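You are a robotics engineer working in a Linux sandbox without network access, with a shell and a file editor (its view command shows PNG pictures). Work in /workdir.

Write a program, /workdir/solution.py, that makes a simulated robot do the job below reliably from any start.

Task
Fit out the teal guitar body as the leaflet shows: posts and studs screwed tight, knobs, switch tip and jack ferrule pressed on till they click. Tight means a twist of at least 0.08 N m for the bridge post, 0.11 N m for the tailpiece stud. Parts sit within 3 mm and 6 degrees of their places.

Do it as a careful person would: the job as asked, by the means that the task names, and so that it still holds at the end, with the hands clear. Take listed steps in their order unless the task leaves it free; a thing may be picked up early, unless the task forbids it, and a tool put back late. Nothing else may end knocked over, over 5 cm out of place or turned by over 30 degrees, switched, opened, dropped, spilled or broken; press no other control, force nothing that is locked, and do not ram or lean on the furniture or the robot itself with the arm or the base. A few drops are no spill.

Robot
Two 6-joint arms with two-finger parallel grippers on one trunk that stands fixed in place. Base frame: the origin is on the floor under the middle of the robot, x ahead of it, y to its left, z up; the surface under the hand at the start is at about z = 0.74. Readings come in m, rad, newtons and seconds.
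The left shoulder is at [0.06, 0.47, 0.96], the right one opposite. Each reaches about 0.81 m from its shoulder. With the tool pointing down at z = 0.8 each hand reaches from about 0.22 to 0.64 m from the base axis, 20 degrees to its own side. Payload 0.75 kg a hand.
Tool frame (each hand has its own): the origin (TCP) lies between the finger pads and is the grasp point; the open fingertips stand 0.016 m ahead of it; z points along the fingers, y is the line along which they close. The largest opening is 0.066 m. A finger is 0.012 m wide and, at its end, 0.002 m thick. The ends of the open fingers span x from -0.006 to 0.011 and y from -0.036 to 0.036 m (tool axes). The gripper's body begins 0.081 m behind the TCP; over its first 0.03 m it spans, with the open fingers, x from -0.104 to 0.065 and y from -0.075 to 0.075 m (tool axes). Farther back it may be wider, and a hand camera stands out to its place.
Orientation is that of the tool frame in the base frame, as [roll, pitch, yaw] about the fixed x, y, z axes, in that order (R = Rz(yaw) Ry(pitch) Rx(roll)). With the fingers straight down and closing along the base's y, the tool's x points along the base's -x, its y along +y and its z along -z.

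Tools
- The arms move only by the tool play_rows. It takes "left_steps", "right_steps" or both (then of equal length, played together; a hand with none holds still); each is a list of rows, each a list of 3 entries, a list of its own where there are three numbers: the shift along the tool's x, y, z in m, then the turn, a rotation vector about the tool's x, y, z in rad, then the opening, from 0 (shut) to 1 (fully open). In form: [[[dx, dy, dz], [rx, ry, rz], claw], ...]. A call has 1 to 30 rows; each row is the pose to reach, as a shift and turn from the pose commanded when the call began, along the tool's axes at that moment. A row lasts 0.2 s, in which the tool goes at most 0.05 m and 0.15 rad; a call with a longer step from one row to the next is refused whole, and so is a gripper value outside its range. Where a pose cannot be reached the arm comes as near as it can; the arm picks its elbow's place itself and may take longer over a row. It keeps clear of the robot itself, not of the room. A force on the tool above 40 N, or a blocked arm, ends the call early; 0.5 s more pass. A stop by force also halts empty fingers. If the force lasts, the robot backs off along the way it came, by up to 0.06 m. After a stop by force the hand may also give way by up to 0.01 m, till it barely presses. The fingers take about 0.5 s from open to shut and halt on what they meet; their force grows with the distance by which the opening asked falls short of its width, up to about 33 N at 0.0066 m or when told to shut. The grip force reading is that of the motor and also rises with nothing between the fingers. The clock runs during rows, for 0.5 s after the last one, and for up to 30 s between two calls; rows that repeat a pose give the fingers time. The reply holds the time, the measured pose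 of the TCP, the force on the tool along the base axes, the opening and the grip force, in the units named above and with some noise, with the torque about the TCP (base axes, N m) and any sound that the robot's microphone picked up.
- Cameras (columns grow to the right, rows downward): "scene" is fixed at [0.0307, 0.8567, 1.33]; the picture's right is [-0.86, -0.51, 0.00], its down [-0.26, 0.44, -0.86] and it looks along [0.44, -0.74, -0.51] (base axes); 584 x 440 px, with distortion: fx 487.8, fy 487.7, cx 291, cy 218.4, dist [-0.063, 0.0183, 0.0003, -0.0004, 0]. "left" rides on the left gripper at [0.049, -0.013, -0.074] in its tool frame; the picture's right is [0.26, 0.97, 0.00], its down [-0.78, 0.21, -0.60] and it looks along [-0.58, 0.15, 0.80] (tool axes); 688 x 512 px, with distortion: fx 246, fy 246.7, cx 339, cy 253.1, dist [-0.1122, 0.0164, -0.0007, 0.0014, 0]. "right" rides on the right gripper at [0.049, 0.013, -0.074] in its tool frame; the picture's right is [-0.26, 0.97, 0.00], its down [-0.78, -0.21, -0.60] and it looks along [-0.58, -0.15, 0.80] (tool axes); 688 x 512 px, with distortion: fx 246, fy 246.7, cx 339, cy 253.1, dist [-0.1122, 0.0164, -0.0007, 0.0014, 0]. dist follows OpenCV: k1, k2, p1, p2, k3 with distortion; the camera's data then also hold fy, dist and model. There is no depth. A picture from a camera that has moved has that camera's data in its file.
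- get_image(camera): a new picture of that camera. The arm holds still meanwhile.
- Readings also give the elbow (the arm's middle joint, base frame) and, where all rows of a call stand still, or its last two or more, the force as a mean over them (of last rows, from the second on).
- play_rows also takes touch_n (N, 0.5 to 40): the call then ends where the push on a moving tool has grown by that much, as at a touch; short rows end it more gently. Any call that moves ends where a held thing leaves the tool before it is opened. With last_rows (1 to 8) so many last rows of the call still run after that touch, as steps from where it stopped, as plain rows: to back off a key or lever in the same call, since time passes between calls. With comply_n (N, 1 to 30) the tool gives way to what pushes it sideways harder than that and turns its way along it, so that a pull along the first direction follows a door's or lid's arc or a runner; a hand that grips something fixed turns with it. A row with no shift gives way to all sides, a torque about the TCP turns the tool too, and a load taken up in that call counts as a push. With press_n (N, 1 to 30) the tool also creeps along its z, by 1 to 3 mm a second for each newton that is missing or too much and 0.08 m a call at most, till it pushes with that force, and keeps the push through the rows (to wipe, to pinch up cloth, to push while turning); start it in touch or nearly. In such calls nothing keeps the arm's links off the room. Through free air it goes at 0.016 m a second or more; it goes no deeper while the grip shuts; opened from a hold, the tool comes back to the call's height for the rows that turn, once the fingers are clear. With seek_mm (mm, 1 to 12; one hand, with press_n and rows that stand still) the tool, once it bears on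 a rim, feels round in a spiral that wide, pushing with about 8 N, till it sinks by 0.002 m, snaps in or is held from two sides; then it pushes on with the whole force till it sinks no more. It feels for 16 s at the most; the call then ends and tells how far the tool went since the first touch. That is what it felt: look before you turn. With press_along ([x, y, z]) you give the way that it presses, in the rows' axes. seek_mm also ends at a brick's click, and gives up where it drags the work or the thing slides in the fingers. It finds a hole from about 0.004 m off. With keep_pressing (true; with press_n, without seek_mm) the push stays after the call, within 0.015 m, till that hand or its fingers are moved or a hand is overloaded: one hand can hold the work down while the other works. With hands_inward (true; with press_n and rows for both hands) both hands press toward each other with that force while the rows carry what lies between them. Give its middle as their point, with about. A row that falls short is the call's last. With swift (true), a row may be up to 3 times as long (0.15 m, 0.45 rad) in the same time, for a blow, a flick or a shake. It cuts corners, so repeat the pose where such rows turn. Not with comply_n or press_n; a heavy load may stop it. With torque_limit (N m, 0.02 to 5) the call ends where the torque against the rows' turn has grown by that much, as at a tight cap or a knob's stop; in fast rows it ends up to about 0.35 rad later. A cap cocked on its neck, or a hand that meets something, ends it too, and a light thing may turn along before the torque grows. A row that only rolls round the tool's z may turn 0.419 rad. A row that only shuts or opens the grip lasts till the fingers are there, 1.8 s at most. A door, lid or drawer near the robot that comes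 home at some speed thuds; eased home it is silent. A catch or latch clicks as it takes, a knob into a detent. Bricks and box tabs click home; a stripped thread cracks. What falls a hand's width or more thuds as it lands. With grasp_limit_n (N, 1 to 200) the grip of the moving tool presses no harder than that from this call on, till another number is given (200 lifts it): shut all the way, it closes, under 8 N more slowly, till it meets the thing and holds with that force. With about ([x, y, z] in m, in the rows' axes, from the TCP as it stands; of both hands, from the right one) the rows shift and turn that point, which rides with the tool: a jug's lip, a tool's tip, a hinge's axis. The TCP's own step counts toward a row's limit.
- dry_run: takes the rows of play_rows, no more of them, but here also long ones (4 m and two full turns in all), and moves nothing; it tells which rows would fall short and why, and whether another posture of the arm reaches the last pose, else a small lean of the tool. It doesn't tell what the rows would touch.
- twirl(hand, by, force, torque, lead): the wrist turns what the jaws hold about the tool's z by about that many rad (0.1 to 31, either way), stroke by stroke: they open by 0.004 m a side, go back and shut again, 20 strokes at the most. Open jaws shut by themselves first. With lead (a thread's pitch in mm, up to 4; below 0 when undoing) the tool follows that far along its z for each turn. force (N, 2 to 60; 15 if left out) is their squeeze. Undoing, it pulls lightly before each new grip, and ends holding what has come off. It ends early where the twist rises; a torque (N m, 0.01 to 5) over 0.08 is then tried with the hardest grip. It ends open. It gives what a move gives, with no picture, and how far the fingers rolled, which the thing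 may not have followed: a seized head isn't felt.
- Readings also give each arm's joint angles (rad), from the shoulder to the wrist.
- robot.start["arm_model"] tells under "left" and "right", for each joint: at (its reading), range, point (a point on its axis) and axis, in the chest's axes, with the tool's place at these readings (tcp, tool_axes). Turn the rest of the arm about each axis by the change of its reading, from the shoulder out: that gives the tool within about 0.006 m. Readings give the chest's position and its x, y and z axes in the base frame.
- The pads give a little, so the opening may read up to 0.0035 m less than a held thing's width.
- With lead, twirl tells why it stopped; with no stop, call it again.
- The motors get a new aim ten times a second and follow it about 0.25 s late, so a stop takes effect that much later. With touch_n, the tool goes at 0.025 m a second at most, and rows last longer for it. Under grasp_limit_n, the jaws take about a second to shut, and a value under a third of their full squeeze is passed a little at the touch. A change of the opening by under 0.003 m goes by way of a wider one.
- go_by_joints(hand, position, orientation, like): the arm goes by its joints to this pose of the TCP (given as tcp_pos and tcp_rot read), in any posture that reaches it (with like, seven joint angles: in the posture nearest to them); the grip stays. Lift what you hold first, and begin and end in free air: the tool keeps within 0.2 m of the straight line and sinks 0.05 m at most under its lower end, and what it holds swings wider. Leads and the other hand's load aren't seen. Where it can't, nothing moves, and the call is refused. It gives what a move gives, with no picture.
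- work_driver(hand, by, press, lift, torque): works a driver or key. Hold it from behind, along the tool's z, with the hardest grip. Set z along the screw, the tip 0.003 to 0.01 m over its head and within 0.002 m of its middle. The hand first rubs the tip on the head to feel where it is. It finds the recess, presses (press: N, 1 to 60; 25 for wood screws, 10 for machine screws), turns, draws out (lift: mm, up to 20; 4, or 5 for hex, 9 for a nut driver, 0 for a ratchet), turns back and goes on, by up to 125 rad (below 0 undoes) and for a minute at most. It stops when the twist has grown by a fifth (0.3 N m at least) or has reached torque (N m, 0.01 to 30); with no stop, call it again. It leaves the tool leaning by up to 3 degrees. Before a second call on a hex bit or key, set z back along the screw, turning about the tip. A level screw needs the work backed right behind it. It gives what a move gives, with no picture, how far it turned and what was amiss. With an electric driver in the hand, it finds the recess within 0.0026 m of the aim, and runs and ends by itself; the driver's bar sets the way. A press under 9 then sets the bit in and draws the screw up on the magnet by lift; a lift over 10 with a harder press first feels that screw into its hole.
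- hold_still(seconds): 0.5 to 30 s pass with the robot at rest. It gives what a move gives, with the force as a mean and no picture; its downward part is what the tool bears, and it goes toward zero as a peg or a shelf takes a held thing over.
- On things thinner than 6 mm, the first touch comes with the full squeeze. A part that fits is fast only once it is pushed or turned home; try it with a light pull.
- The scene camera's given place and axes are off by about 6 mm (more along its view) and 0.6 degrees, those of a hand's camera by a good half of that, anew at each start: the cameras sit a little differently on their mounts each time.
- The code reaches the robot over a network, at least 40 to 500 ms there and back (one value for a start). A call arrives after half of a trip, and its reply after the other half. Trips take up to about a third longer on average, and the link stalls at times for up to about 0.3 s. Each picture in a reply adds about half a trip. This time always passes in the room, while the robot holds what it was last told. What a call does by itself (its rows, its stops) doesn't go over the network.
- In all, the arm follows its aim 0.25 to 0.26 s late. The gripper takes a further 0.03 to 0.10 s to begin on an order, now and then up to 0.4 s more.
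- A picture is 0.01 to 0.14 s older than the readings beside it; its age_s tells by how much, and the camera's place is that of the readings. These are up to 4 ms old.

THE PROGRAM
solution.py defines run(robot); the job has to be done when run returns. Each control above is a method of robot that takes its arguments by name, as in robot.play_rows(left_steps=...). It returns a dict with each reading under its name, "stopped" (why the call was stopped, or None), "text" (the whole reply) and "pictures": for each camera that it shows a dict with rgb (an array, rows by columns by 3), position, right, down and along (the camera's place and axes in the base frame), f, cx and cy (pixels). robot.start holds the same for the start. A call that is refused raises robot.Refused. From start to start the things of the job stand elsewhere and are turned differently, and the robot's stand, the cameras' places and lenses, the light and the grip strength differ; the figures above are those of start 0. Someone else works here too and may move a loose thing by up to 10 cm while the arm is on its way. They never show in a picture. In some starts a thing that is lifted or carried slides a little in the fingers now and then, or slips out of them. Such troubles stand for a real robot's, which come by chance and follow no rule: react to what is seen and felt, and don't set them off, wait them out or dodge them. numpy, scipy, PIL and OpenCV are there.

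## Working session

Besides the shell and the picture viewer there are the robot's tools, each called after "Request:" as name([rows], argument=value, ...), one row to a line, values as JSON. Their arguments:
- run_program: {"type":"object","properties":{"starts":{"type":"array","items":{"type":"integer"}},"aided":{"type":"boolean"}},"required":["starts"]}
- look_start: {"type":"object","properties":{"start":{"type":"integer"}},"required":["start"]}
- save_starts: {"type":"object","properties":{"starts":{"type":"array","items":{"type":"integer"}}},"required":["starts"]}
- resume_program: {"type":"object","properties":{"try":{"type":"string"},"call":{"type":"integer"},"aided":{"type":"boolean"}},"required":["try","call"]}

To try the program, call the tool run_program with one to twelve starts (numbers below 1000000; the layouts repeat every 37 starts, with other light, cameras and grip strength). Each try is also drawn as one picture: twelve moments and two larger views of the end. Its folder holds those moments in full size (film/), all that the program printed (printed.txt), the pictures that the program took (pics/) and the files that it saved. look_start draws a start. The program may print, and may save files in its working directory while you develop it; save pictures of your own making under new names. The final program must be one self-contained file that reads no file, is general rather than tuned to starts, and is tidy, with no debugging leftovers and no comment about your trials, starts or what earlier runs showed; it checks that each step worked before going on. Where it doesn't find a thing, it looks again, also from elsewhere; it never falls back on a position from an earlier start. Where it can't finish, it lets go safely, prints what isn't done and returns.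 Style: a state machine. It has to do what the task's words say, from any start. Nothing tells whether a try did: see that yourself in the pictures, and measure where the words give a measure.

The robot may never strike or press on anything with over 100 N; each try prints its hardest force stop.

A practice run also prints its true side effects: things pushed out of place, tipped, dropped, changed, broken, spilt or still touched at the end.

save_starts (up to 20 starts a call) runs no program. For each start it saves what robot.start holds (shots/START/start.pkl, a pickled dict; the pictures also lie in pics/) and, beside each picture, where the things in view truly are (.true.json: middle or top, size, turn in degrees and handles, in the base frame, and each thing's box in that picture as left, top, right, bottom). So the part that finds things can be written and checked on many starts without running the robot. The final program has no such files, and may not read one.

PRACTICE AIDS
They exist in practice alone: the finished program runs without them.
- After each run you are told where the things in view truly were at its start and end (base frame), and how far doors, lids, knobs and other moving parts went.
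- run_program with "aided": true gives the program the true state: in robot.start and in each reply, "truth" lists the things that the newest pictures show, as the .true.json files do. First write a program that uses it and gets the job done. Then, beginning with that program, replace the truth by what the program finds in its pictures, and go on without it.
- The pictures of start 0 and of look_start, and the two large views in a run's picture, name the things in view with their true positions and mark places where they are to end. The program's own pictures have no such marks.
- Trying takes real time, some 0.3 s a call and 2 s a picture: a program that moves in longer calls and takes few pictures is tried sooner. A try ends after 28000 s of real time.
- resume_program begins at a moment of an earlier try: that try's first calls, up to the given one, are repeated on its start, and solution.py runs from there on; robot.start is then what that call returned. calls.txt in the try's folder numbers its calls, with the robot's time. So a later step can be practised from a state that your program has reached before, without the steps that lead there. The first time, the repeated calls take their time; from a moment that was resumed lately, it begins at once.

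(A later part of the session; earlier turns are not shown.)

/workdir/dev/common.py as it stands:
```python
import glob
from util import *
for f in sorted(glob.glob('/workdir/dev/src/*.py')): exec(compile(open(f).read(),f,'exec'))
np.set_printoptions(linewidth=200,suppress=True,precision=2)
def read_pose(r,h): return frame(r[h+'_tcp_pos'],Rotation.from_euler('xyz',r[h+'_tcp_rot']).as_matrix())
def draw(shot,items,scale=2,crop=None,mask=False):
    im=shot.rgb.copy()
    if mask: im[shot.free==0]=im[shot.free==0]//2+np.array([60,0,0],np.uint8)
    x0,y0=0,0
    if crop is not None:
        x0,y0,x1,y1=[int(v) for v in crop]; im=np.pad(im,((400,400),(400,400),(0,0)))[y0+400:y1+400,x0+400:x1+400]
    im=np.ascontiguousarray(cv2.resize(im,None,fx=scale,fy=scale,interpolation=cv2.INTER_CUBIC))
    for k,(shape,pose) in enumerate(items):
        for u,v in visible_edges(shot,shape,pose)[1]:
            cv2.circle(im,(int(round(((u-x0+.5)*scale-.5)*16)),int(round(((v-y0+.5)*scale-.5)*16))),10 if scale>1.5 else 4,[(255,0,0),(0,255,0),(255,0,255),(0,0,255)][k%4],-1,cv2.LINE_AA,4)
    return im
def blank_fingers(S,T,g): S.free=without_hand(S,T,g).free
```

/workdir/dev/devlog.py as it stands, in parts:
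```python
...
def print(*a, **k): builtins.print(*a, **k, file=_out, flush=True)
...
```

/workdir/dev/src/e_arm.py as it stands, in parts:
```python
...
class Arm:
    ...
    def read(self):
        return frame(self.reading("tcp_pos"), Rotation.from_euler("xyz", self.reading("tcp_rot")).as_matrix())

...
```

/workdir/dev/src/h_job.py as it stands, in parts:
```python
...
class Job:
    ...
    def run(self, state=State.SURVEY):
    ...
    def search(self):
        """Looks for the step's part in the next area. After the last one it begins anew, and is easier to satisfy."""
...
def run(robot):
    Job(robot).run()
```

```bash
cd /workdir/dev; awk '/^STEP 10 /,/^STEP 11 /' /workdir/runs/034_start141/out.txt | cut -c1-170; sed -n 1,60p src/c_body.py | grep -n "class Relief" ; grep -n "class Relief" -A48 src/*.py | cut -d- -f3- | cut -c1-130
```

```text
STEP 10 pickguard #534 t1107
 PLAN #534 t1107
   plan left cost 0.4 gcost 0.0 lean 4 seats 1 [-10.4   4.   -0.3] places 76 width 39
 APPROACH #536 t1118
    travel#537 [-2.1 -0.4 -2.4] gap 63.2
   fit#538 0.82 [-0.4  0.2 -0.9 -0.5  0.4 -0.5]
 TAKE #538 t1122
    sink[9.] [ 1.8  1.1 11.7  0.1] F [ 2 -1  3]
    sink[4.] [0.8 0.  4.6 0.1] F [1 0 2]
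    sink[0.2] [0.9 0.1 0.9 0.1] F [1 0 2]
    sink[0.2] [ 0.6 -0.  -0.   0.1] F [1 0 2]
    settled#542 True
    gap 38.6 9.4
    gap 38.2 32.3
 CARRY #544 t1130
   dest 1 [389.5 -24.4 784.9] tilt 0 lean 4 cost 0.2 stretch 0.579
    travel#545 [-0.3  1.5 -2.6] gap 38.2
   fit#546 0.66 [-0.6 -0.1  3.  -0.8 -0.6 -1.1]
   inspect True [-0.7  0.3 -3.4 -0.5 -0.7 -0.7]
 INSERT #546 t1136
    sink[10.9] [-0.3 -0.6 10.7 -0. ] F [-6  9  1]
    sink[7.9] [-1.   0.8  7.3  0. ] F [-4  8  2]
    stir[5.9 4.2 1.1 1. ] [ 0.6 -0.5  4.8 -0.1] F [-5  7  5]
    stir[4.7 4.2 1.9 2. ] [ 0.6 -0.5  4.7 -0.1] F [ 2 -3  9]
    stir[4.7 3.7 1.1 2.5] [ 0.6 -0.5  4.8 -0.1] F [-6  8  6]
 VERIFY #554 t1150
   cal#556 [ 0.2 -0.3  0.3]
   fit#556 0.72 [ 1.4 -0.5  2.6  2.   0.9 -1.1]
   fit#556 0.73 [ 1.4 -0.7  3.2  2.6  2.1 -1.2]
STEP 11 jack ferrule #556 t1151
src/e_arm.py:187:class Relief:
    """The height of everything on the table, as a raster, and widened by several margins."""

    LOW, CELL, SIZE = np.array([0.0, -0.9]), 1.5 * MM, (700, 1200)
    MARGINS = {1: 30.0, 2: 1.5, 4: 0.4, 7: 0.15}    # cells, and the cost of coming that near

    def __init__(self):
        self.heights = np.full(self.SIZE, TABLE, np.float32)
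        self.fill(rectangle((0.348, 1.32)), 0.846)      # the robot's own stand

    def cells(self, points):
        cells = ((points[..., :2] - self.LOW) / self.CELL).round().astype(np.int32)
        return np.clip(cells, 0, np.subtract(self.SIZE, 1))

    def fill(self, outline, height):
        cv2.fillPoly(self.heights, [np.ascontiguousarray(self.cells(outline)[:, ::-1], np.int32)], float(height))

    def add(self, points):
        """Raises the area that the points span to the highest of them."""
        cells = self.cells(points)
        (top, left), (bottom, right) = cells.min(0), cells.max(0) + 1
        outline = cv2.convexHull(np.ascontiguousarray((cells - (top, left))[:, ::-1], np.int32))
        area = cv2.fillPoly(np.zeros((bottom - top, right - left), np.float32), [outline], float(points[:, 2].max()))
        self.heights[top:bottom, left:right] = np.maximum(self.heights[top:bottom, left:right], area)

    def buries(self, points):
        """The share of the points that lie under the surface."""
        cells = self.cells(points)
        return (self.heights[cells[..., 0], cells[..., 1]] > points[..., 2]).mean(-1)

    @cached_property
    def layers(self):
        discs = [cv2.getStructuringElement(cv2.MORPH_ELLIPSE, (2 * n + 1, 2 * n + 1)) for n in self.MARGINS]
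        return np.dstack([cv2.dilate(self.heights, disc) for disc in discs])

    def depths(self, points, poses):
        """For each pose and margin, how deep the deepest of the points lies."""
        placed = points @ np.swapaxes(poses[:, :3, :3], 1, 2) + poses[:, None, :3, 3]
        cells = self.cells(placed)
        return (self.layers[cells[..., 0], cells[..., 1]] - placed[..., 2:].astype(np.float32)).max(1)

    def overlap(self, points, poses):
        return self.depths(points, poses)[:, -1]

    def cost(self, points, poses):
        """The fingertips may just reach the floor; anything deeper counts."""
        depths = np.maximum(self.depths(points, poses) / MM - 2, 0)
        return np.minimum(depths, 1) @ list(self.MARGINS.values()) + 3 * depths[:, 0]
```

```bash
cd /workdir/dev; cat > t34.py <<'E'
# stats of insertions of guided parts: last height in INSERT, inspect change, verify fits
import sys,re,glob,numpy as np
step=sys.argv[1]
for d in sorted(glob.glob('/workdir/runs/0[23]*')):
    if int(d.split('/')[-1][:3])<int(sys.argv[2]): continue
    try: txt=open(d+'/out.txt').read()
    except: continue
    for m in re.finditer(r'\nSTEP %s .*?(?=\nSTEP|\Z)'%step,txt,re.S):
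        s=m.group(0); i=s.rfind(' INSERT')
        if i<0: continue
        insp=re.findall(r'inspect (\w+) \[(.*?)\]',s[s.rfind(' TAKE',0,i):i])
        v=s.find(' VERIFY',i)
        hs=[float(x.split()[2]) for x in re.findall(r'stir\[.*?\] \[(.*?)\]',s[i:v])]
        fits=re.findall(r'fit#\d+ ([\d.]+) \[(.*?)\]',s[v:])
        print(d.split('/')[-1][:3]+'_'+d.split('start')[-1].ljust(4),'dz',' '.join(x[1].split()[2] for x in insp).ljust(6),'h',str(hs[-3:]).ljust(18),' | '.join('%s z%s t%.1f'%(a,b.split()[2],np.hypot(*map(float,b.split()[3:5]))) for a,b in fits[-2:]))
E
python3 t34.py 10 24
```

```text
025_38   dz -0.3   h [3.2, 3.2]         0.77 z-0.6 t0.4 | 0.77 z-0.6 t0.5
025_40   dz -0.1   h [2.5, 2.3]         0.80 z-0.8 t0.8 | 0.80 z-0.8 t1.0
025_46   dz 0.     h [2.5, 2.4]         0.73 z-0.7 t0.6 | 0.73 z-0.7 t1.0
025_48   dz -0.    h [2.8, 2.6]         0.70 z-1. t0.7 | 0.70 z-0.9 t1.0
025_53   dz 0.2    h [1.7, 1.8]         0.70 z-0.5 t1.2 | 0.70 z-0.5 t1.9
025_54   dz -0.3 -0.7 0. h [1.2, 1.0]         0.76 z-0.7 t0.5 | 0.78 z-0.6 t0.9
025_55   dz -0.5   h [2.7, 2.5]         0.77 z-1.2 t0.9 | 0.77 z-1.2 t1.1
025_56   dz -1.    h [1.8, 2.0]         0.68 z-0.7 t0.5 | 0.68 z-0.7 t0.8
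027_125  dz 0.     h [3.4, 3.4]         0.80 z-1.1 t0.9 | 0.80 z-1.1 t1.6
027_76   dz -0.    h [3.0, 2.9]         0.77 z-0.7 t0.8 | 0.77 z-0.7 t1.1
027_79   dz -0.5   h [0.9, 0.2]         0.78 z-1.4 t0.7 | 0.78 z-1.3 t1.1
027_80   dz -0.5   h [2.1]              0.73 z-1.4 t0.5 | 0.73 z-1.4 t0.8
027_81   dz -0.6   h [3.3, 3.3]         0.77 z-0.9 t0.9 | 0.77 z-0.8 t1.6
027_82   dz 0.1    h [5.3, 2.2, 2.2]    0.64 z-2.2 t0.9 | 0.64 z-2.4 t2.0
027_84   dz -0.1   h [2.5, 2.6]         0.82 z-1.1 t0.9 | 0.82 z-1. t1.5
027_86   dz -0.3   h [2.7]              0.78 z-1.2 t0.9 | 0.78 z-1.2 t1.5
027_87   dz 3.9 -0.2 h [0.9, 0.7]         0.79 z-1.1 t0.6 | 0.79 z-1.2 t0.6
028_112  dz -0.3   h [1.3, 0.8]         0.78 z-0.8 t0.9 | 0.78 z-0.8 t1.6
028_120  dz -0.1   h [2.8, 2.8]         0.76 z-1. t0.4 | 0.76 z-1. t0.5
028_122  dz 0.7    h [0.8, 0.2]         0.78 z-1.1 t0.9 | 0.78 z-1.1 t1.2
028_128  dz 2. -0. h [2.5, 2.3]         0.78 z-0.9 t0.6 | 0.78 z-0.9 t0.8
028_74   dz -0.2   h [2.2]              0.79 z-1.2 t1.2 | 0.80 z-1. t2.0
028_89   dz -0.6   h [1.3, 1.2]         0.78 z-1. t0.8 | 0.78 z-0.9 t1.0
028_94   dz 0.2    h [1.4, 0.6, 0.7]    0.76 z-0.9 t1.1 | 0.76 z-0.8 t1.8
028_95   dz -0.    h [1.2, 0.5]         0.79 z-1.1 t1.1 | 0.79 z-1. t1.8
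028_96   dz -0.2   h [1.2]              0.75 z-1.4 t1.1 | 0.76 z-1.3 t2.1
028_97   dz 0.     h [2.6, 1.0]         0.78 z-0.9 t1.4 | 0.78 z-0.7 t2.4
034_135  dz 0. -0.2 -0.1 h [2.4, 2.4]         0.77 z-0.9 t0.8 | 0.77 z-0.8 t1.0
034_136  dz -0.    h [2.5, 2.4]         0.81 z-0.7 t0.5 | 0.81 z-0.7 t0.5
034_137  dz -1.    h [3.2, 1.8, 1.8]    0.75 z-0.6 t0.7 | 0.75 z-0.6 t0.9
034_138  dz 0.1    h [0.7, 0.6]         0.75 z-1. t0.9 | 0.75 z-0.9 t1.6
034_139  dz -0.8   h [2.9, 0.8]         0.77 z-1. t1.2 | 0.78 z-0.8 t2.2
034_140  dz -0.1   h [3.0, 2.8]         0.78 z-0.7 t0.6 | 0.78 z-0.7 t0.7
034_141  dz -3.4   h [4.8, 4.7, 4.8]    0.72 z2.6 t2.2 | 0.73 z3.2 t3.3
034_142  dz -0.8   h [3.0]              0.83 z-1. t1.3 | 0.81 z-0.6 t3.0
034_143  dz -0.5   h [-0.1]             0.77 z-1.9 t0.7 | 0.77 z-1.8 t1.5
034_144  dz -0.7   h [2.5, 2.5]         0.76 z-0.8 t0.7 | 0.76 z-0.7 t1.2
```

```bash
cd /workdir/dev; cat > t35.py <<'E'
# percentiles per step of the last verify fit's height, and of last insertion height and inspect dz
import sys,re,glob,numpy as np
np.set_printoptions(linewidth=200,precision=1,suppress=True)
for step in range(18):
  Z=[];H=[];D=[];T=[];N=[]
  for d in sorted(glob.glob('/workdir/runs/0[23]*')):
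    if int(d.split('/')[-1][:3])<22: continue
    try: txt=open(d+'/out.txt').read()
    except: continue
    ms=list(re.finditer(r'\nSTEP %s .*?(?=\nSTEP|\n WITHDRAW)'%step,txt,re.S))
    for m in ms[-1:]:
        s=m.group(0); v=s.rfind(' VERIFY')
        if v<0: continue
        fits=re.findall(r'fit#\d+ ([\d.]+) \[(.*?)\]',s[v:])[-2:]
        if len(fits)<2 or ' SEARCH' in s[v:]: continue
        a,b=fits[1] if float(fits[1][0])>float(fits[0][0])+.1 else fits[0]
        Z.append(float(b.split()[2])); T.append(np.hypot(*map(float,b.split()[3:5]))); N.append(d.split('/')[-1])
        i=s.rfind(' INSERT')
        if i>0:
            hs=[float(x.split()[2]) for x in re.findall(r'stir\[.*?\] \[(.*?)\]',s[i:v])]
            H+=hs[-1:]; D+=[sum(float(x.split()[2]) for x in re.findall(r'inspect \w+ \[(.*?)\]',s[s.rfind(' TAKE',0,i):i]))]
  Z=np.array(Z); o=np.argsort(Z); s=np.sort
  print(step,len(Z),'z',Z[o][:3],'%.1f'%np.median(Z),Z[o][-4:],N[o[-1]],'tilt',s(T)[-3:],'h',H and (s(H)[[0,len(H)//2,-3,-2,-1]]),'dz',D and s(D)[[0,1,2,len(D)//2,-2,-1]])
E
python3 t35.py; python3 v.py 034_start141 546,556 1.0 2
```

```text
0 68 z [-2.4 -1.3 -0.9] -0.3 [0.5 0.5 0.6 0.7] 034_start137 tilt [0.6 0.6 1.7] h [] dz []Traceback (most recent call last):
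  File "/workdir/dev/t35.py", line 23, in <module>
    print(step,len(Z),'z',Z[o][:3],'%.1f'%np.median(Z),Z[o][-4:],N[o[-1]],'tilt',s(T)[-3:],'h',H and (s(H)[[0,len(H)//2,-3,-2,-1]]),'dz',D and s(D)[[0,1,2,len(D)//2,-2,-1]])
                                                                                                      ~~~~^^^^^^^^^^^^^^^^^^^^^^^^
IndexError: index -3 is out of bounds for axis 0 with size 2
```

View /tmp/a.png

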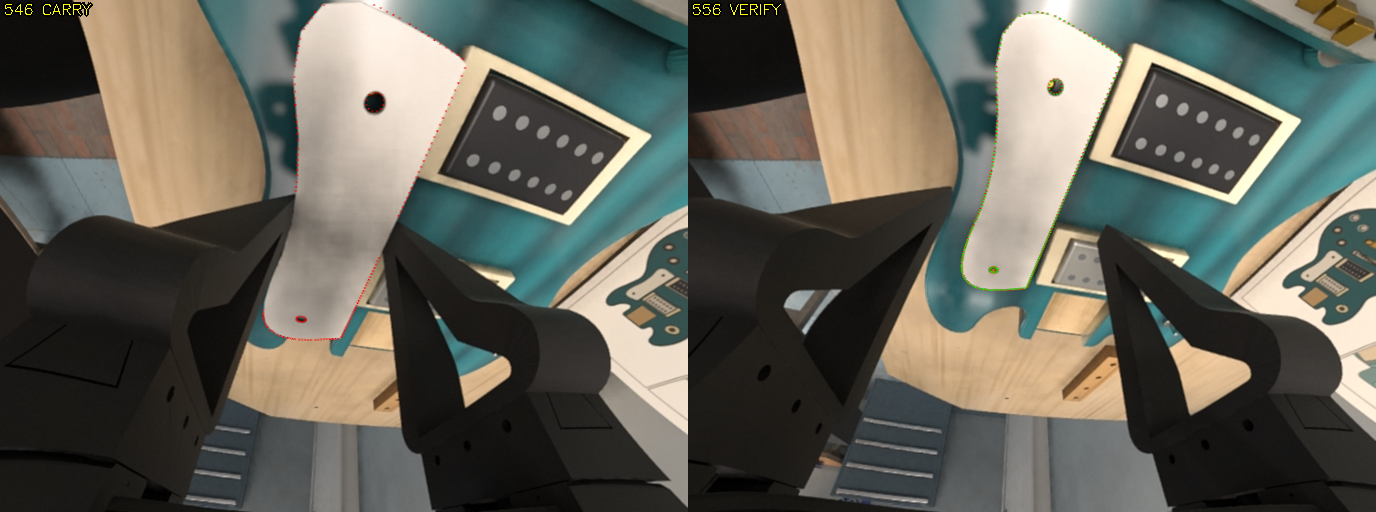

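```bash
cd /workdir/dev; sed -i "s/'h',H and/'h',len(H)>3 and/; s/'dz',D and/'dz',len(D)>3 and/" t35.py; python3 t35.py
```

```text
0 68 z [-2.4 -1.3 -0.9] -0.3 [0.5 0.5 0.6 0.7] 034_start137 tilt [0.6 0.6 1.7] h False dz False
1 68 z [-1.2 -1.  -0.9] 0.0 [0.8 0.8 0.8 0.9] 034_start137 tilt [0.5 0.7 1.6] h False dz False
2 69 z [-1.2 -1.  -0.9] -0.3 [0.4 0.5 0.5 0.6] 026_start41 tilt [1.  1.  1.1] h False dz [-0.7 -0.5 -0.5 -0.1  0.4  0.6]
3 65 z [-1.4 -0.9 -0.8] -0.2 [0.7 0.8 0.8 1.6] 025_start53 tilt [0.9 1.2 1.9] h False dz False
4 65 z [-1.1 -0.9 -0.9] -0.5 [0.2 0.4 0.5 0.8] 022_start15 tilt [0.9 1.1 1.4] h False dz False
5 55 z [-1.8 -1.5 -1.3] -0.8 [0.2 0.3 0.5 0.6] 028_start95 tilt [1.7 1.8 1.8] h [4.8 6.  7.  7.  7.2] dz [-0.8 -0.7 -0.5 -0.1  0.3  0.4]
6 62 z [-0.8 -0.2  0.1] 0.9 [2.2 2.2 2.4 2.5] 034_start136 tilt [3.1 3.3 3.5] h [-16.2 -13.8 -12.9 -12.9 -12.8] dz [-3.5 -1.6 -0.8  0.2  3.8  4.8]
7 55 z [-3.6 -2.4 -2.2] -0.3 [2.  2.2 2.4 2.4] 034_start140 tilt [3.2 3.5 3.5] h [-16.8 -14.8 -12.8 -12.7 -12.6] dz [-5.1 -4.  -3.6 -0.3  0.6  3.8]
8 55 z [-0.8 -0.8 -0.6] -0.1 [0.2 0.3 0.3 0.5] 025_start40 tilt [1.2 1.3 1.7] h [-1.2 -0.1  0.2  0.4  0.4] dz [-0.9 -0.8 -0.7 -0.2  1.5  5.1]
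9 55 z [-0.6 -0.5 -0.2] 0.2 [0.6 0.7 0.8 0.8] 025_start54 tilt [1.2 1.5 1.8] h [-0.7 -0.1  0.3  0.4  1.5] dz [-1.  -0.9 -0.9 -0.2  1.4  4.5]
10 55 z [-2.2 -2.  -1.9] -0.9 [-0.6 -0.5 -0.4  2.6] 034_start141 tilt [1.3 1.4 2.2] h [-0.1  2.2  3.5  3.7  4.8] dz [-3.4 -1.  -1.  -0.2  2.   3.7]
11 62 z [-1.  -1.  -0.8] -0.2 [0.4 0.4 0.4 0.5] 023_start23 tilt [1.2 1.6 1.9] h [-13.5 -11.9 -10.6 -10.6 -10. ] dz [-4.3 -4.2 -3.1  0.   4.   4.5]
12 54 z [-1.8 -0.7 -0.6] 0.0 [0.6 0.6 0.7 0.7] 023_start16 tilt [0.3 0.3 0.3] h [-0.8  0.4  2.1  2.9  3.3] dz [-0.9 -0.7 -0.6  0.   1.2  1.3]
13 60 z [-1.3 -1.1 -0.6] 0.8 [2.  2.3 2.8 3. ] 025_start48 tilt [4.7 5.1 7.2] h [4.7 7.3 9.  9.3 9.7] dz [-3.2 -3.1 -2.4  0.   0.1  0.4]
14 57 z [-0.5 -0.3 -0.1] 0.2 [0.6 0.6 0.6 0.7] 023_start23 tilt [0.5 0.5 0.6] h [1.1 2.1 2.7 2.7 2.7] dz [-0.3 -0.2 -0.2 -0.1  0.1  0.1]
15 57 z [-0.1 -0.1 -0.1] 0.2 [0.6 0.6 0.6 0.8] 022_start10 tilt [0.5 0.5 0.5] h [0.9 2.1 3.1 3.3 4.6] dz [-0.7 -0.3 -0.3 -0.1  0.2  0.2]
16 53 z [-0.2 -0.2 -0.1] 0.4 [0.8 0.8 0.9 1. ] 027_start76 tilt [0.7 0.7 0.8] h [0.7 2.1 2.7 2.7 2.7] dz [-0.3 -0.3 -0.2 -0.2  0.   0.1]
17 53 z [-1.1 -0.4 -0.1] 0.5 [0.9 1.1 1.1 1.1] 027_start76 tilt [0.6 0.6 0.7] h [0.5 2.1 2.7 2.8 3. ] dz [-2.1 -0.2 -0.2 -0.2  0.   0. ]
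```

```bash
cd /workdir/dev; python3 s.py 034_start142 | cut -c1-420 | sed -n 1,11p; awk '/ SCRUTINISE #418/,/ RUN_DOWN #520/' /workdir/runs/034_start142/out.txt | grep -v "cal#\|sink\|travel" | cut -c1-190 | head -70
```

```text
== 034_start142
survey -post -stud body [467.5 77. 785. -90.1]
0 #46 R0f D L8>f D L8>>f D L8> I V78,78,
1 #126 S#126 SC:e8/0.58t124=t126 R96(c30.8)t63 D S#173 SC:e7/0.54t60=t60 R32> I V71,72,
0 #223 R! 25.3 T!0.31 T!0.32 V86,86,
1 #273 R! 25.2 T!0.23 T!0.25 V81,82,
2 #316 R16f D L4> I V78,79,
3 #356 R4f D L0>> I(stir4) V81,82,
4 #399 S#399 SC:e10/0.72t1=t180 R4ff D L0(f33) S#454 SC:e9/0.68t0=t180 L0> I V43,70,
3 #506 R! 38.8 T!0.15 T!0.17 V85,86,
4 #557 R V61,77, R V68,70, R 49.6 T0.59 51.8 T0.59 54.1 T0.59 V73,75, R 80.0 T0.59 82.3 T0.59 84.6 T0.59 V71,74,
 SCRUTINISE #418 t765
   weigh#431 e10/0.72(423,-299,741)t1 e10/0.67(423,-299,755)t179 yaw -67 tilt 180 foot 740
 PLAN #431 t804
   plan right cost 4.2 gcost 0.0 lean 4 seats 1 [ 0.3 -0.3 20.3] places 18 width 17
 APPROACH #431 t804
   fit#433 0.68 [ 0.4 -0.1 -1.1  0.   0.1 -0. ]
 TAKE #433 t809
    settled#438 True
    gap 15.9 7.8
    gap 15.3 31.7
 CARRY #440 t818
   dest 0 [376.8   4.  785. ] tilt 0 lean 4 cost 0.0 stretch 0.562
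   fit#442 0.74 [ 0.  -0.2 -1.6 -2.1  1.3 -0.1]
   inspect True [ 0.2 -0.2  1.6 -0.1  2.5  0. ]
   dest 0 [376.8   4.  785. ] tilt 0 lean 7 cost 0.1 stretch 0.552
   fit#444 0.77 [ 0.   0.  -0.1 -0.   0.   0. ]
   inspect True [-0.  0.  0.  0. -0. -0.]
 SET_DOWN #444 t825
 PLAN #450 t832
   plan left cost 0.1 gcost 0.0 lean 0 seats 1 [ 0.  0. 20.] places 18 width 17
 APPROACH #452 t836
   fit#454 0.33 [-1.2 -0.9 -0.1 -0.1  0.  -0. ]
 SEARCH #454 t840
   weigh#471 e9/0.71(374,3,784)t1 e9/0.65(374,2,800)t177 yaw -41 tilt 180 foot 784
 SCRUTINISE #471 t858
   weigh#484 e9/0.68(374,2,784)t0 e9/0.63(374,2,800)t178 yaw -41 tilt 180 foot 784
 PLAN #484 t898
   plan left cost 0.1 gcost 0.0 lean 0 seats 1 [ 0.  0. 20.] places 18 width 17
 APPROACH #484 t898
   fit#486 0.72 [ 0.1  0.1 -0.2 -0.3 -0.1  0. ]
 TAKE #486 t906
    settled#493 True
    gap 16.1 6.6
    gap 15.3 31.9
 CARRY #495 t921
   dest 1 [425.6 125.8 773.2] tilt 0 lean 0 cost 0.1 stretch 0.508
   fit#497 0.70 [ 0.6  0.1  1.3 -0.4 -2.3  0.1]
   inspect True [-0.1 -0.  -0.  -0.  -0.1  0. ]
 INSERT #497 t924
    stir[4.6 1.9 1.1 1. ] [-0.5 -0.7 -0.2  0.3] F [ 2 -2  2]
    stir[-0.2 -4.3  1.1  2.5] [-0.6 -0.6 -7.3  0.4] F [ 1 -2  2]
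 VERIFY #504 t934
   fit#506 0.43 [ 1.1 -0.1 -0.1  0.4 -0.5  0.5]
   fit#506 0.70 [-1.3  0.2 -6.7  0.2 -0.1  0.3]
STEP 3 tailpiece stud #506 t936
 REACH_SCREW #506 t936
 RUN_DOWN #508 t942
    settled#511 True
    roll#513 5.40 True [-0.8  0.4 -6.6] tip [-0.7  0.3 -2.6] lvl -4.0 gap 15.6 lag 4.4 T 0.01 Fz 1 yaw 157 tilt 0 foot 779
    roll#514 -5.39 True [-0.1  0.6 -6.7] tip [-0.1  0.5 -1.6] lvl -5.1 gap 24.7 lag -5.5 T 0.00 Fz 1 yaw 157 tilt 0 foot 779
 RUN_DOWN #514 t955
    roll#515 5.40 True [-0.6  0.2 -7.8] tip [-0.6  0.1 -2.7] lvl -5.1 gap 15.9 lag 9.1 T -0.02 Fz 2 yaw -151 tilt 0 foot 778
    roll#516 -5.38 True [-0.6  1.2 -7.9] tip [-0.5  1.1 -1.8] lvl -6.1 gap 25.0 lag -5.6 T 0.02 Fz 0 yaw -151 tilt 0 foot 778
 RUN_DOWN #516 t965
    roll#517 5.40 True [-0.4  0.4 -9. ] tip [-0.4  0.2 -2.8] lvl -6.1 gap 16.1 lag 6.9 T 0.06 Fz 1 yaw -100 tilt 0 foot 777
    roll#518 -5.38 True [-2.   0.9 -9.7] tip [-1.8  0.7 -2.5] lvl -7.2 gap 25.0 lag -9.6 T -0.02 Fz 0 yaw -100 tilt 0 foot 777
 RUN_DOWN #518 t975
    settled#519 True
    roll#521 5.40 True [ -0.6   0.8 -11.3] tip [-0.6  0.6 -4.1] lvl -7.2 gap 15.6 lag 9.5 T 0.04 Fz 0 yaw -48 tilt 0 foot 776
    roll#522 -5.39 True [ -0.1   0.8 -11.3] tip [-0.   0.7 -3. ] lvl -8.3 gap 24.7 lag -9.1 T 0.03 Fz 0 yaw -48 tilt 0 foot 776
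 RUN_DOWN #522 t985
    roll#523 5.40 True [ -1.3   0.8 -12.4] tip [-1.1  0.6 -4.1] lvl -8.3 gap 15.6 lag 8.4 T 0.05 Fz 0 yaw 6 tilt 0 foot 775
    roll#524 -5.38 True [ -0.7   1.2 -12.6] tip [-0.6  1.  -3.3] lvl -9.4 gap 24.7 lag -5.7 T 0.00 Fz 0 yaw 6 tilt 0 foot 775
 RUN_DOWN #524 t994
    roll#525 5.40 True [ -1.5   1.3 -12.9] tip [-1.2  1.  -3.6] lvl -9.4 gap 15.6 lag 9.7 T 0.05 Fz 4 yaw 65 tilt 0 foot 774
    roll#526 -5.38 True [ -0.6   0.8 -13.1] tip [-0.5  0.7 -2.7] lvl -10.4 gap 24.7 lag -5.8 T 0.01 Fz 0 yaw 65 tilt 0 foot 774
 RUN_DOWN #526 t1002
    settled#531 True
    settled#537 True
    roll#539 3.70 True [ -1.1   0.7 -12.1] tip [-0.8  0.8 -1.7] lvl -10.4 gap 15.9 lag 5.6 T 0.04 Fz 1 yaw -138 tilt 0 foot 773
```

```bash
cd /workdir/dev; python3 v.py 034_start142 427,431,484,506,568 0.66 3; sed -n 150,301p src/b_vis.py
```

```text
        shape.table = np.c_[self.table[:, :9], np.where(self.table[:, 9] > 0.15, np.ceil(self.table[:, 9]), 0.2)]
        shape.cones = [(*cone[:6], np.ceil(cone[6])) for cone in self.cones]
        return shape

    def solids(self, pose):
        """The corners of each convex piece."""
        ring = np.array([(np.cos(angle), np.sin(angle), 0) for angle in np.arange(12) * np.pi / 6])
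        for cx, cy, r0, r1, z0, z1, _ in self.cones:
            yield apply(pose, np.r_[r0 * ring + (cx, cy, z0), r1 * ring + (cx, cy, z1)] * MM)
        for cx, cy, hx, hy, z0, z1 in self.boxes:
            yield apply(pose, np.array(list(product((cx - hx, cx + hx), (cy - hy, cy + hy), (z0, z1)))) * MM)

    def holds(self, points, margin=-0.15):
        """Whether points lie in the solid, grown by a margin in mm."""
        x, y, z = np.moveaxis(points / MM, -1, 0)
        inside = np.zeros(x.shape, bool)
        for cx, cy, r0, r1, z0, z1, _ in self.cones:
            radius = r0 + (r1 - r0) * (z - z0) / (z1 - z0) + margin
            inside |= (z > z0 - margin) & (z < z1 + margin) & (np.hypot(x - cx, y - cy) < radius)
        for cx, cy, hx, hy, z0, z1 in self.boxes:
            inside |= ((z > z0 - margin) & (z < z1 + margin)
                       & (abs(x - cx) < hx + margin) & (abs(y - cy) < hy + margin))
        return inside

    def hides(self, points, eye, margin=-0.15):
        towards = (eye - points) / norm(eye - points, axis=1, keepdims=True)
        return self.holds(points[:, None] + towards[:, None] * self.RAY_STEPS[:, None], margin).any(1)

    def outlines(self, eye):
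        """The sides of the cones as they appear from the eye."""
        rows = []
        for cx, cy, r0, r1, z0, z1, weight in self.cones:
            ex, ey, ez = eye / MM - (cx, cy, z0)
            cosine = (r0 + (r1 - r0) * ez / (z1 - z0)) / (np.hypot(ex, ey) + 1e-6)
            for side in (-1, 1) if abs(cosine) < 1 and weight else ():
                angle = np.arctan2(ey, ex) + side * np.arccos(cosine)
                c, s = np.cos(angle), np.sin(angle)
                rows.append(self.line_rows((cx + r0 * c, cy + r0 * s, z0), (cx + r1 * c, cy + r1 * s, z1), weight))
        return rows

    def edges(self, eye):
        table = np.concatenate([self.table] + self.outlines(eye))
        return table[~self.hides(table[:, :3], eye) & (table[:, 2] > self.lowest)]


def rectangle(size, at=(0, 0)):
    return np.array([[1, 1], [-1, 1], [-1, -1], [1, -1]]) * np.divide(size, 2) + at


@dataclass
class Fit:
    pose: np.ndarray
    support: float = 0.0        # the share of the model's visible edges that the picture confirms
    length: float = 0.0         # the length of those visible edges in pixels
    information: np.ndarray = field(default_factory=lambda: np.zeros((6, 6)))

    @property
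    def evidence(self):
        """How far the support stands out from chance."""
        return (self.support - 0.25) * np.sqrt(self.length)


def visible_edges(shot, shape, pose):
    """Points, pixels, normals, colour changes and weights of the edges that the shot should show."""
    table = shape.edges(apply(inverse(pose), shot.camera[:3, 3]))
    points = apply(pose, table[:, :3])
    pixels, normals, length = shot.contour(points, table[:, 3:6] @ pose[:3, :3].T)
    keep = shot.shows(pixels)
    cells = np.unique(pixels // 3 @ (1, 4096), return_inverse=True)[1]
    crowding = np.maximum(1, np.bincount(cells, np.minimum(length, 2))[cells] / 4.5)
    weights = table[:, 9] * np.minimum(length, 6) / crowding / 4
    return points[keep], pixels[keep], normals[keep], table[keep, 6:9], weights[keep]


def fit_shape(shots, shape, pose, prior, reaches=(5, 3, 2, 1.5), pivot=None):
    """Moves the shape onto the edges in the shots. The prior is the information about its first pose."""
    pivot = pose[:3, 3] if pivot is None else pivot
    twist, result = np.zeros(6), Fit(pose)
    for reach in reaches:
        now, rows = twisted(pose, twist, pivot), []
        for shot in shots:
            points, pixels, normals, changes, weights = visible_edges(shot, shape, now)
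            if weights.sum() > 0.5:
                offsets, strength = shot.find_edges(pixels, normals, changes, reach)
                moved = shot.project(points[:, None] + np.eye(3) * 1e-5) - pixels[:, None]
                slope = (moved * normals[:, None]).sum(2) / 1e-5
                rows.append(np.c_[slope, np.cross(points - pivot - twist[:3], slope), offsets, weights, strength])
        if not rows:
            return Fit(pose)
        rows = np.concatenate(rows)
        slopes, offsets, weights = rows[:, :6], rows[:, 6], rows[:, 7]
        clear = rows[:, 8] ** 3 / (rows[:, 8] ** 3 + 5 ** 3)
        step, spread = np.zeros(6), 0.3 * reach
        for width in (4 * spread, 2 * spread, spread, spread):
            trust = weights * clear / (1 + ((offsets - slopes @ step) / width) ** 2) ** 1.5
            information = (slopes.T * trust) @ slopes / spread ** 2
            step = np.linalg.solve(information + prior, (slopes.T * trust) @ offsets / spread ** 2 - prior @ twist)
        twist = twist + step
        confirmed = clear * np.exp(-((offsets - slopes @ step) / 0.9) ** 2)
        result = Fit(twisted(pose, twist, pivot), confirmed @ weights / weights.sum(), 4 * weights.sum(), information)
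    return result


def search_shape(shots, shape, pose, prior, enough, tries=12, pivot=None):
    """Fits from the given pose and, until the support is enough, from others that the prior allows."""
    best, dice = Fit(pose), np.random.default_rng(0)
    scatter = dice.multivariate_normal(np.zeros(6), np.linalg.inv(prior), tries)
    for twist in np.r_[np.zeros((1, 6)), scatter]:
        fit = fit_shape(shots, shape, twisted(pose, twist, pivot), prior, (6, 4, 2.5, 1.5, 1.5), pivot)
        if fit.support > best.support + 0.02:
            best = fit
        if best.support > enough:
            break
    return best


def looseness(shifts_mm, turns_deg, axes=np.eye(3)):
    """The information matrix of a pose that is uncertain by so much along and about the axes."""
    both = np.kron(np.eye(2), axes)
    spread = np.r_[np.broadcast_to(shifts_mm, 3) * MM, np.radians(np.broadcast_to(turns_deg, 3))]
    return both @ np.diag(1 / np.maximum(spread, 1e-6) ** 2) @ both.T


# ---------------------------------------------------------------- the fingers

FINGERTIP, FINGER_OFFSET, FULL_GAP = 16 * MM, 3.6 * MM, 66 * MM
# Convex pieces of the finger on the +y side, in mm from its pad's tip line.
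FINGER_PIECES = [np.array(piece, float) for piece in (
    [(4.9, -0.2, 16), (-4.9, -0.2, 16), (4.9, 1.9, 16), (-4.9, 1.9, 16), (-29.5, 6.7, -52), (-28, 7, -57),
     (18.5, 4.3, -38), (15.6, 26, -38), (-20, 26, -52)],
    [(x, y, z) for y in (4.5, 25.5) for x, z in ((18.5, -37.5), (22.8, -41), (24.3, -46), (23, -52), (18, -57))],
    [(x, y, z) for x in (-17, 18.5) for y in (6.5, 26) for z in (-55, -72)])]


def finger_shape(gap):
    shape, pad = Shape(spacing=2.5), np.array([FINGER_OFFSET, gap / 2, 0]) / MM
    for start, end in (((4.87, -0.17, 16), (-4.87, -0.17, 16)), ((-4.87, -0.17, 16), (-23.2, 4.96, -34.4)),
                       ((11.6, 17.1, -18.2), (4.87, 1.9, 16))):
        shape.line(pad + start, pad + end, change=DARKER)
        shape.line((pad + end) * (1, -1, 1), (pad + start) * (1, -1, 1), change=DARKER)
    return shape


def without_hand(shot, tool, gap):
    shares = np.linspace(0, 1, 9)[:, None, None, None]
    pieces = [apply(tool, (piece * MM + (FINGER_OFFSET, gap / 2, 0)) * (1, side, 1))
              for side in (1, -1) for piece in FINGER_PIECES]
    shot = shot.without([(shares * piece[:, None] + (1 - shares) * piece).reshape(-1, 3) for piece in pieces], 2)
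    shot.free[int(0.88 * len(shot.free)):] = 0
    return shot
```

View /tmp/a.png

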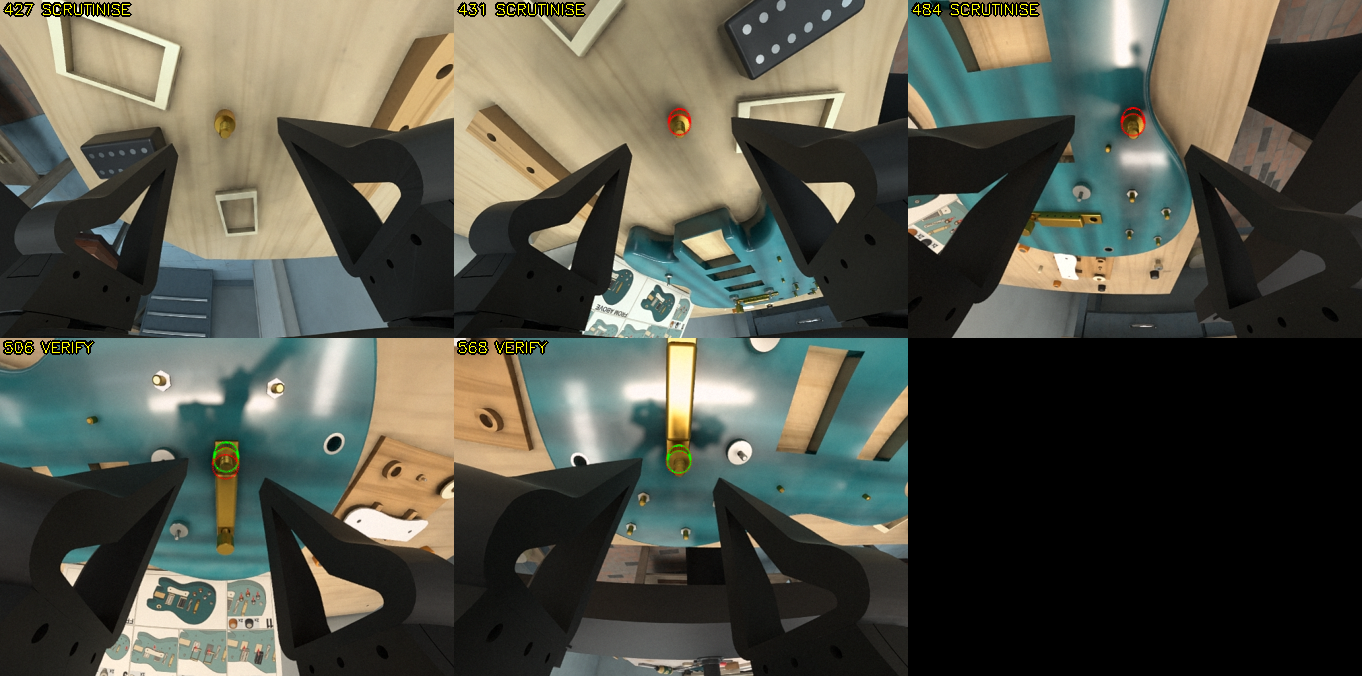

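```bash
cd /workdir/dev; python3 s.py 022 023 024 025 026 027 028 034 | python3 -c "
import sys,re
n=0;odd=0
for l in sys.stdin:
    if l.startswith('=='): run=l.split()[1]; continue
    if ' T' in l and l.split()[0] in '0134':
        n+=1
        t=l[l.index(' R'):].strip()
        if not re.search(r'T![\d.]+ T![\d.]+ V[\d,]+( W.*)?$',t): odd+=1; print(run[:3],run.split('start')[1],l.split()[0],t[-130:])
print(n,odd)
"; sed -n 1,62p src/c_body.py
```

```text
022 14 0 R V72,75, R! 24.1 T!0.30 T0.59! 26.3 T!0.29 V87,88,
023 16 0 R V74,76, R! 24.6 T0.60! 27.4 T0.60! 28.3 T!0.19 V81,83,
023 16 3 R {SLIP#448} V87,87, R! 38.4 T0.59 {SLIP#510} V77,77, R! 39.3 T0.58! 39.9 T0.59! 40.5 T!0.48 V85,78,
023 16 4 R! 39.6 T0.59! 40.3 T!0.41 V91,91,
023 19 0 R! 26.7 T0.58 V82,84, R! 27.8 T!0.49 T0.58 V83,82,
023 21 0 R! 23.3 T0.59! 25.2 T!0.06 V80,81,
023 22 4 R! 38.4 T0.59! 39.4 T!0.34 V93,94,
023 52 3 R! 38.0 T0.58! 38.7 T!0.17 V85,86,
025 40 1 R! 26.5 T!0.32 T0.58 V82,83,
025 41 0 de fast. W | calls 214 pics 36 sim 470 wall 607 cpu 81 mem 289 left [0, 1, 2, 3, 4, 5, 6, 7, 8, 9, 10, 11, 12, 13, 14, 15, 16, 17]
025 51 0 de fast. W | calls 278 pics 32 sim 514 wall 639 cpu 82 mem 289 left [0, 1, 2, 3, 4, 5, 6, 7, 8, 9, 10, 11, 12, 13, 14, 15, 16, 17]
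025 53 0 R! 29.6 T!0.20 T0.59 V75,81,
025 53 3 R! 5.4 T0.59! 7.0 T0.59! 15.0 T0.58 V78,77,
025 56 0 R! 25.4 T0.59! 26.0 T!0.09 V78,78,
026 40 0 R! 24.3 T0.59! 25.0 T0.59! 25.6 T!0.18 V77,79,
026 51 3 4 T0.58! 41.1 T0.58! 42.3 T0.59! 42.9 T0.59! 44.2 T!0.20 T0.59! 45.7 T0.59! 47.0 T0.59! 47.8 T0.60! 49.2 T0.60! 50.5 T0.59 V67,69,
026 56 0 R! 27.6 T0.60! 28.4 T0.60! 29.2 T!0.23 V72,74,
026 88 3 R! 41.0 T!0.14 T!0.16 V(cal3.0)63,63,
026 90 3 R! 38.5 T0.59! 40.0 T0.59! 41.4 T0.59! 43.0 T0.59! 44.5 T0.60! 46.1 T0.58! 47.1 T0.59! 48.2 T0.58! 49.7 T0.58 V71,71,
026 93 4 R! 38.3 T0.59! 39.0 T0.58! 39.7 T!0.24 V91,92, W | calls 636 pics 71 sim 1220 wall 1557 cpu 200 mem 286 left []
027 76 1 R! 25.0 T0.56! 25.6 T!0.05 V80,81,
027 84 4 R! 38.4 T0.57! 39.3 T0.58! 40.1 T0.58! 41.0 T0.58 V89,91,
027 86 4 R! 38.6 T0.57! 39.2 T0.57! 39.9 T!0.56 V91,92,
027 87 0 R(cal3.2)! 27.1 T!0.55 T0.57! 28.2 T!0.11 V84,84,
028 94 0 R! 24.9 T0.57! 25.6 T!0.11 V84,85,
028 95 0 R! 25.4 T!0.37 T0.59! 26.7 T!0.44 V82,82,
028 96 0 R! 25.2 T!0.25 T0.58! 26.3 T0.59! 27.2 T!0.03 V85,85,
034 136 0 R! 26.0 T!0.24 T0.60! 27.1 T0.60! 28.0 T0.59 V73,73,
034 136 1 R! 25.1 T!0.24 T0.59! 26.3 T!0.32 V87,88,
034 142 4 R V61,77, R V68,70, R 49.6 T0.59 51.8 T0.59 54.1 T0.59 V73,75, R 80.0 T0.59 82.3 T0.59 84.6 T0.59 V71,74,
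264 30
# ---------------------------------------------------------------- the guitar body

# The body's frame: the origin lies on its face between the bridge posts, x points to the neck.
TABLE = 0.74
FACE = TABLE + 45 * MM
POST_HOLES = [(0, 37), (0, -37)]
STUD_HOLES = [(-48, 41), (-48, -41)]
JACK_HOLE = (-134, -50)
VOLUME_POTS = [(-7, -90), (-37, -130)]
TONE_POTS = [(-80, -85), (-98, -125)]
GUARD_PINS = [(50, -70), (160, -75)]
SWITCH = (188, 84)
CAVITIES = [(53, 0), (138, 0)]
POCKETS = [rectangle((39.4, 71.3), at) for at in CAVITIES] + [rectangle((66, 54), (209, 0))]
POCKET_DEPTH = 15
BODY_OUTLINE = np.array([
    (245.7, 39.6), (235.7, 41.9), (224.7, 45.7), (223.4, 54.6), (231.0, 64.2), (249.8, 75.3), (269.2, 83.6),
    (272.7, 96.0), (266.5, 107.4), (249.3, 117.1), (224.9, 123.1), (199.9, 123.9), (169.8, 117.6), (139.0, 106.5),
    (119.7, 98.4), (103.0, 96.2), (85.6, 98.8), (61.0, 110.8), (30.2, 128.4), (-0.1, 142.8), (-40.0, 152.1),
    (-80.0, 146.0), (-111.2, 128.3), (-136.0, 97.6), (-153.1, 58.4), (-162.3, 15.2), (-165.0, -25.1),
    (-161.4, -65.7), (-148.8, -104.3), (-126.8, -134.9), (-95.6, -153.5), (-50.1, -162.5), (-9.5, -156.7),
    (26.2, -141.0), (57.1, -120.2), (76.1, -109.5), (97.0, -104.6), (119.6, -107.7), (149.7, -115.0),
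    (185.0, -123.1), (214.9, -123.2), (238.7, -117.1), (251.7, -107.1), (254.3, -90.0), (232.8, -77.7),
    (212.2, -65.8), (204.2, -52.6), (207.4, -43.9), (225.0, -40.8), (244.9, -39.0)])


class BodyShape(Shape):
    ROUNDING = 3.9

    def __init__(self):
        super().__init__(spacing=3)
        way = np.r_[0, np.cumsum(norm(np.diff(BODY_OUTLINE, axis=0), axis=1))]
        curve, steps = CubicSpline(way, BODY_OUTLINE), np.arange(0, way[-1], 5.0)
        self.rim, self.rim_tangents = np.c_[curve(steps), 0 * steps], np.c_[5 * curve(steps, 1), 0 * steps]
        for at in POST_HOLES + STUD_HOLES:
            self.circle(6.7, 0.2, at).circle(4, 0.2, at, change=DARKER)
        self.circle(8.75, 0.2, JACK_HOLE).circle(6, 0.2, JACK_HOLE, change=DARKER)
        self.loop(POCKETS[0], 0).loop(POCKETS[1], 0)
        for start, end in zip(POCKETS[2], POCKETS[2][1:]):
            self.line((*start, 0), (*end, 0))
        angles = np.radians(np.arange(30, 360, 60))
        for at in VOLUME_POTS + TONE_POTS:
            self.loop(6.2 * np.c_[np.cos(angles), np.sin(angles)] + at, 2.35, 0.7)
            self.cone(2.85, (2.35, 11), at, (0.5, 1, 0.5))
        for at in GUARD_PINS:
            self.cone(2.4, (0, 5.9), at, (0.5, 1, 0.5))
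        squares = (POCKETS + [rectangle((14, 14), at) for at in POST_HOLES + STUD_HOLES + [JACK_HOLE]]
                   + [rectangle((6, 6), at) for at in self.rim[:, :2]])
        self.hollows = [np.c_[square, np.zeros(4)] * MM for square in squares]
        self.walls = [np.array([(*corner, z) for corner in side for z in (0, -POCKET_DEPTH)]) * MM
                      for pocket in POCKETS for side in zip(pocket, np.roll(pocket, 1, 0))]
        self.cone(5.8, (0, 3.9), SWITCH, (0.3, 0, 1)).cone(2, (3.9, 14.5), SWITCH, (0, 1, 0))

    def outlines(self, eye):
        """Adds the far part of the rounded rim, where it stands against the table."""
        outward = np.cross(self.rim_tangents, UP) / norm(self.rim_tangents, axis=1, keepdims=True)
        sight = eye / MM - self.rim
        view = np.c_[(sight * outward).sum(1), sight[:, 2] + self.ROUNDING]
        view /= norm(view, axis=1, keepdims=True)
        points = self.rim + self.ROUNDING * (outward * (view[:, 1:] - 1) - UP * (view[:, :1] + 1))
        far = view[:, 0] < -0.02
        return super().outlines(eye) + [self.rows(points[far], self.rim_tangents[far], 0.3, TEALER)]
```

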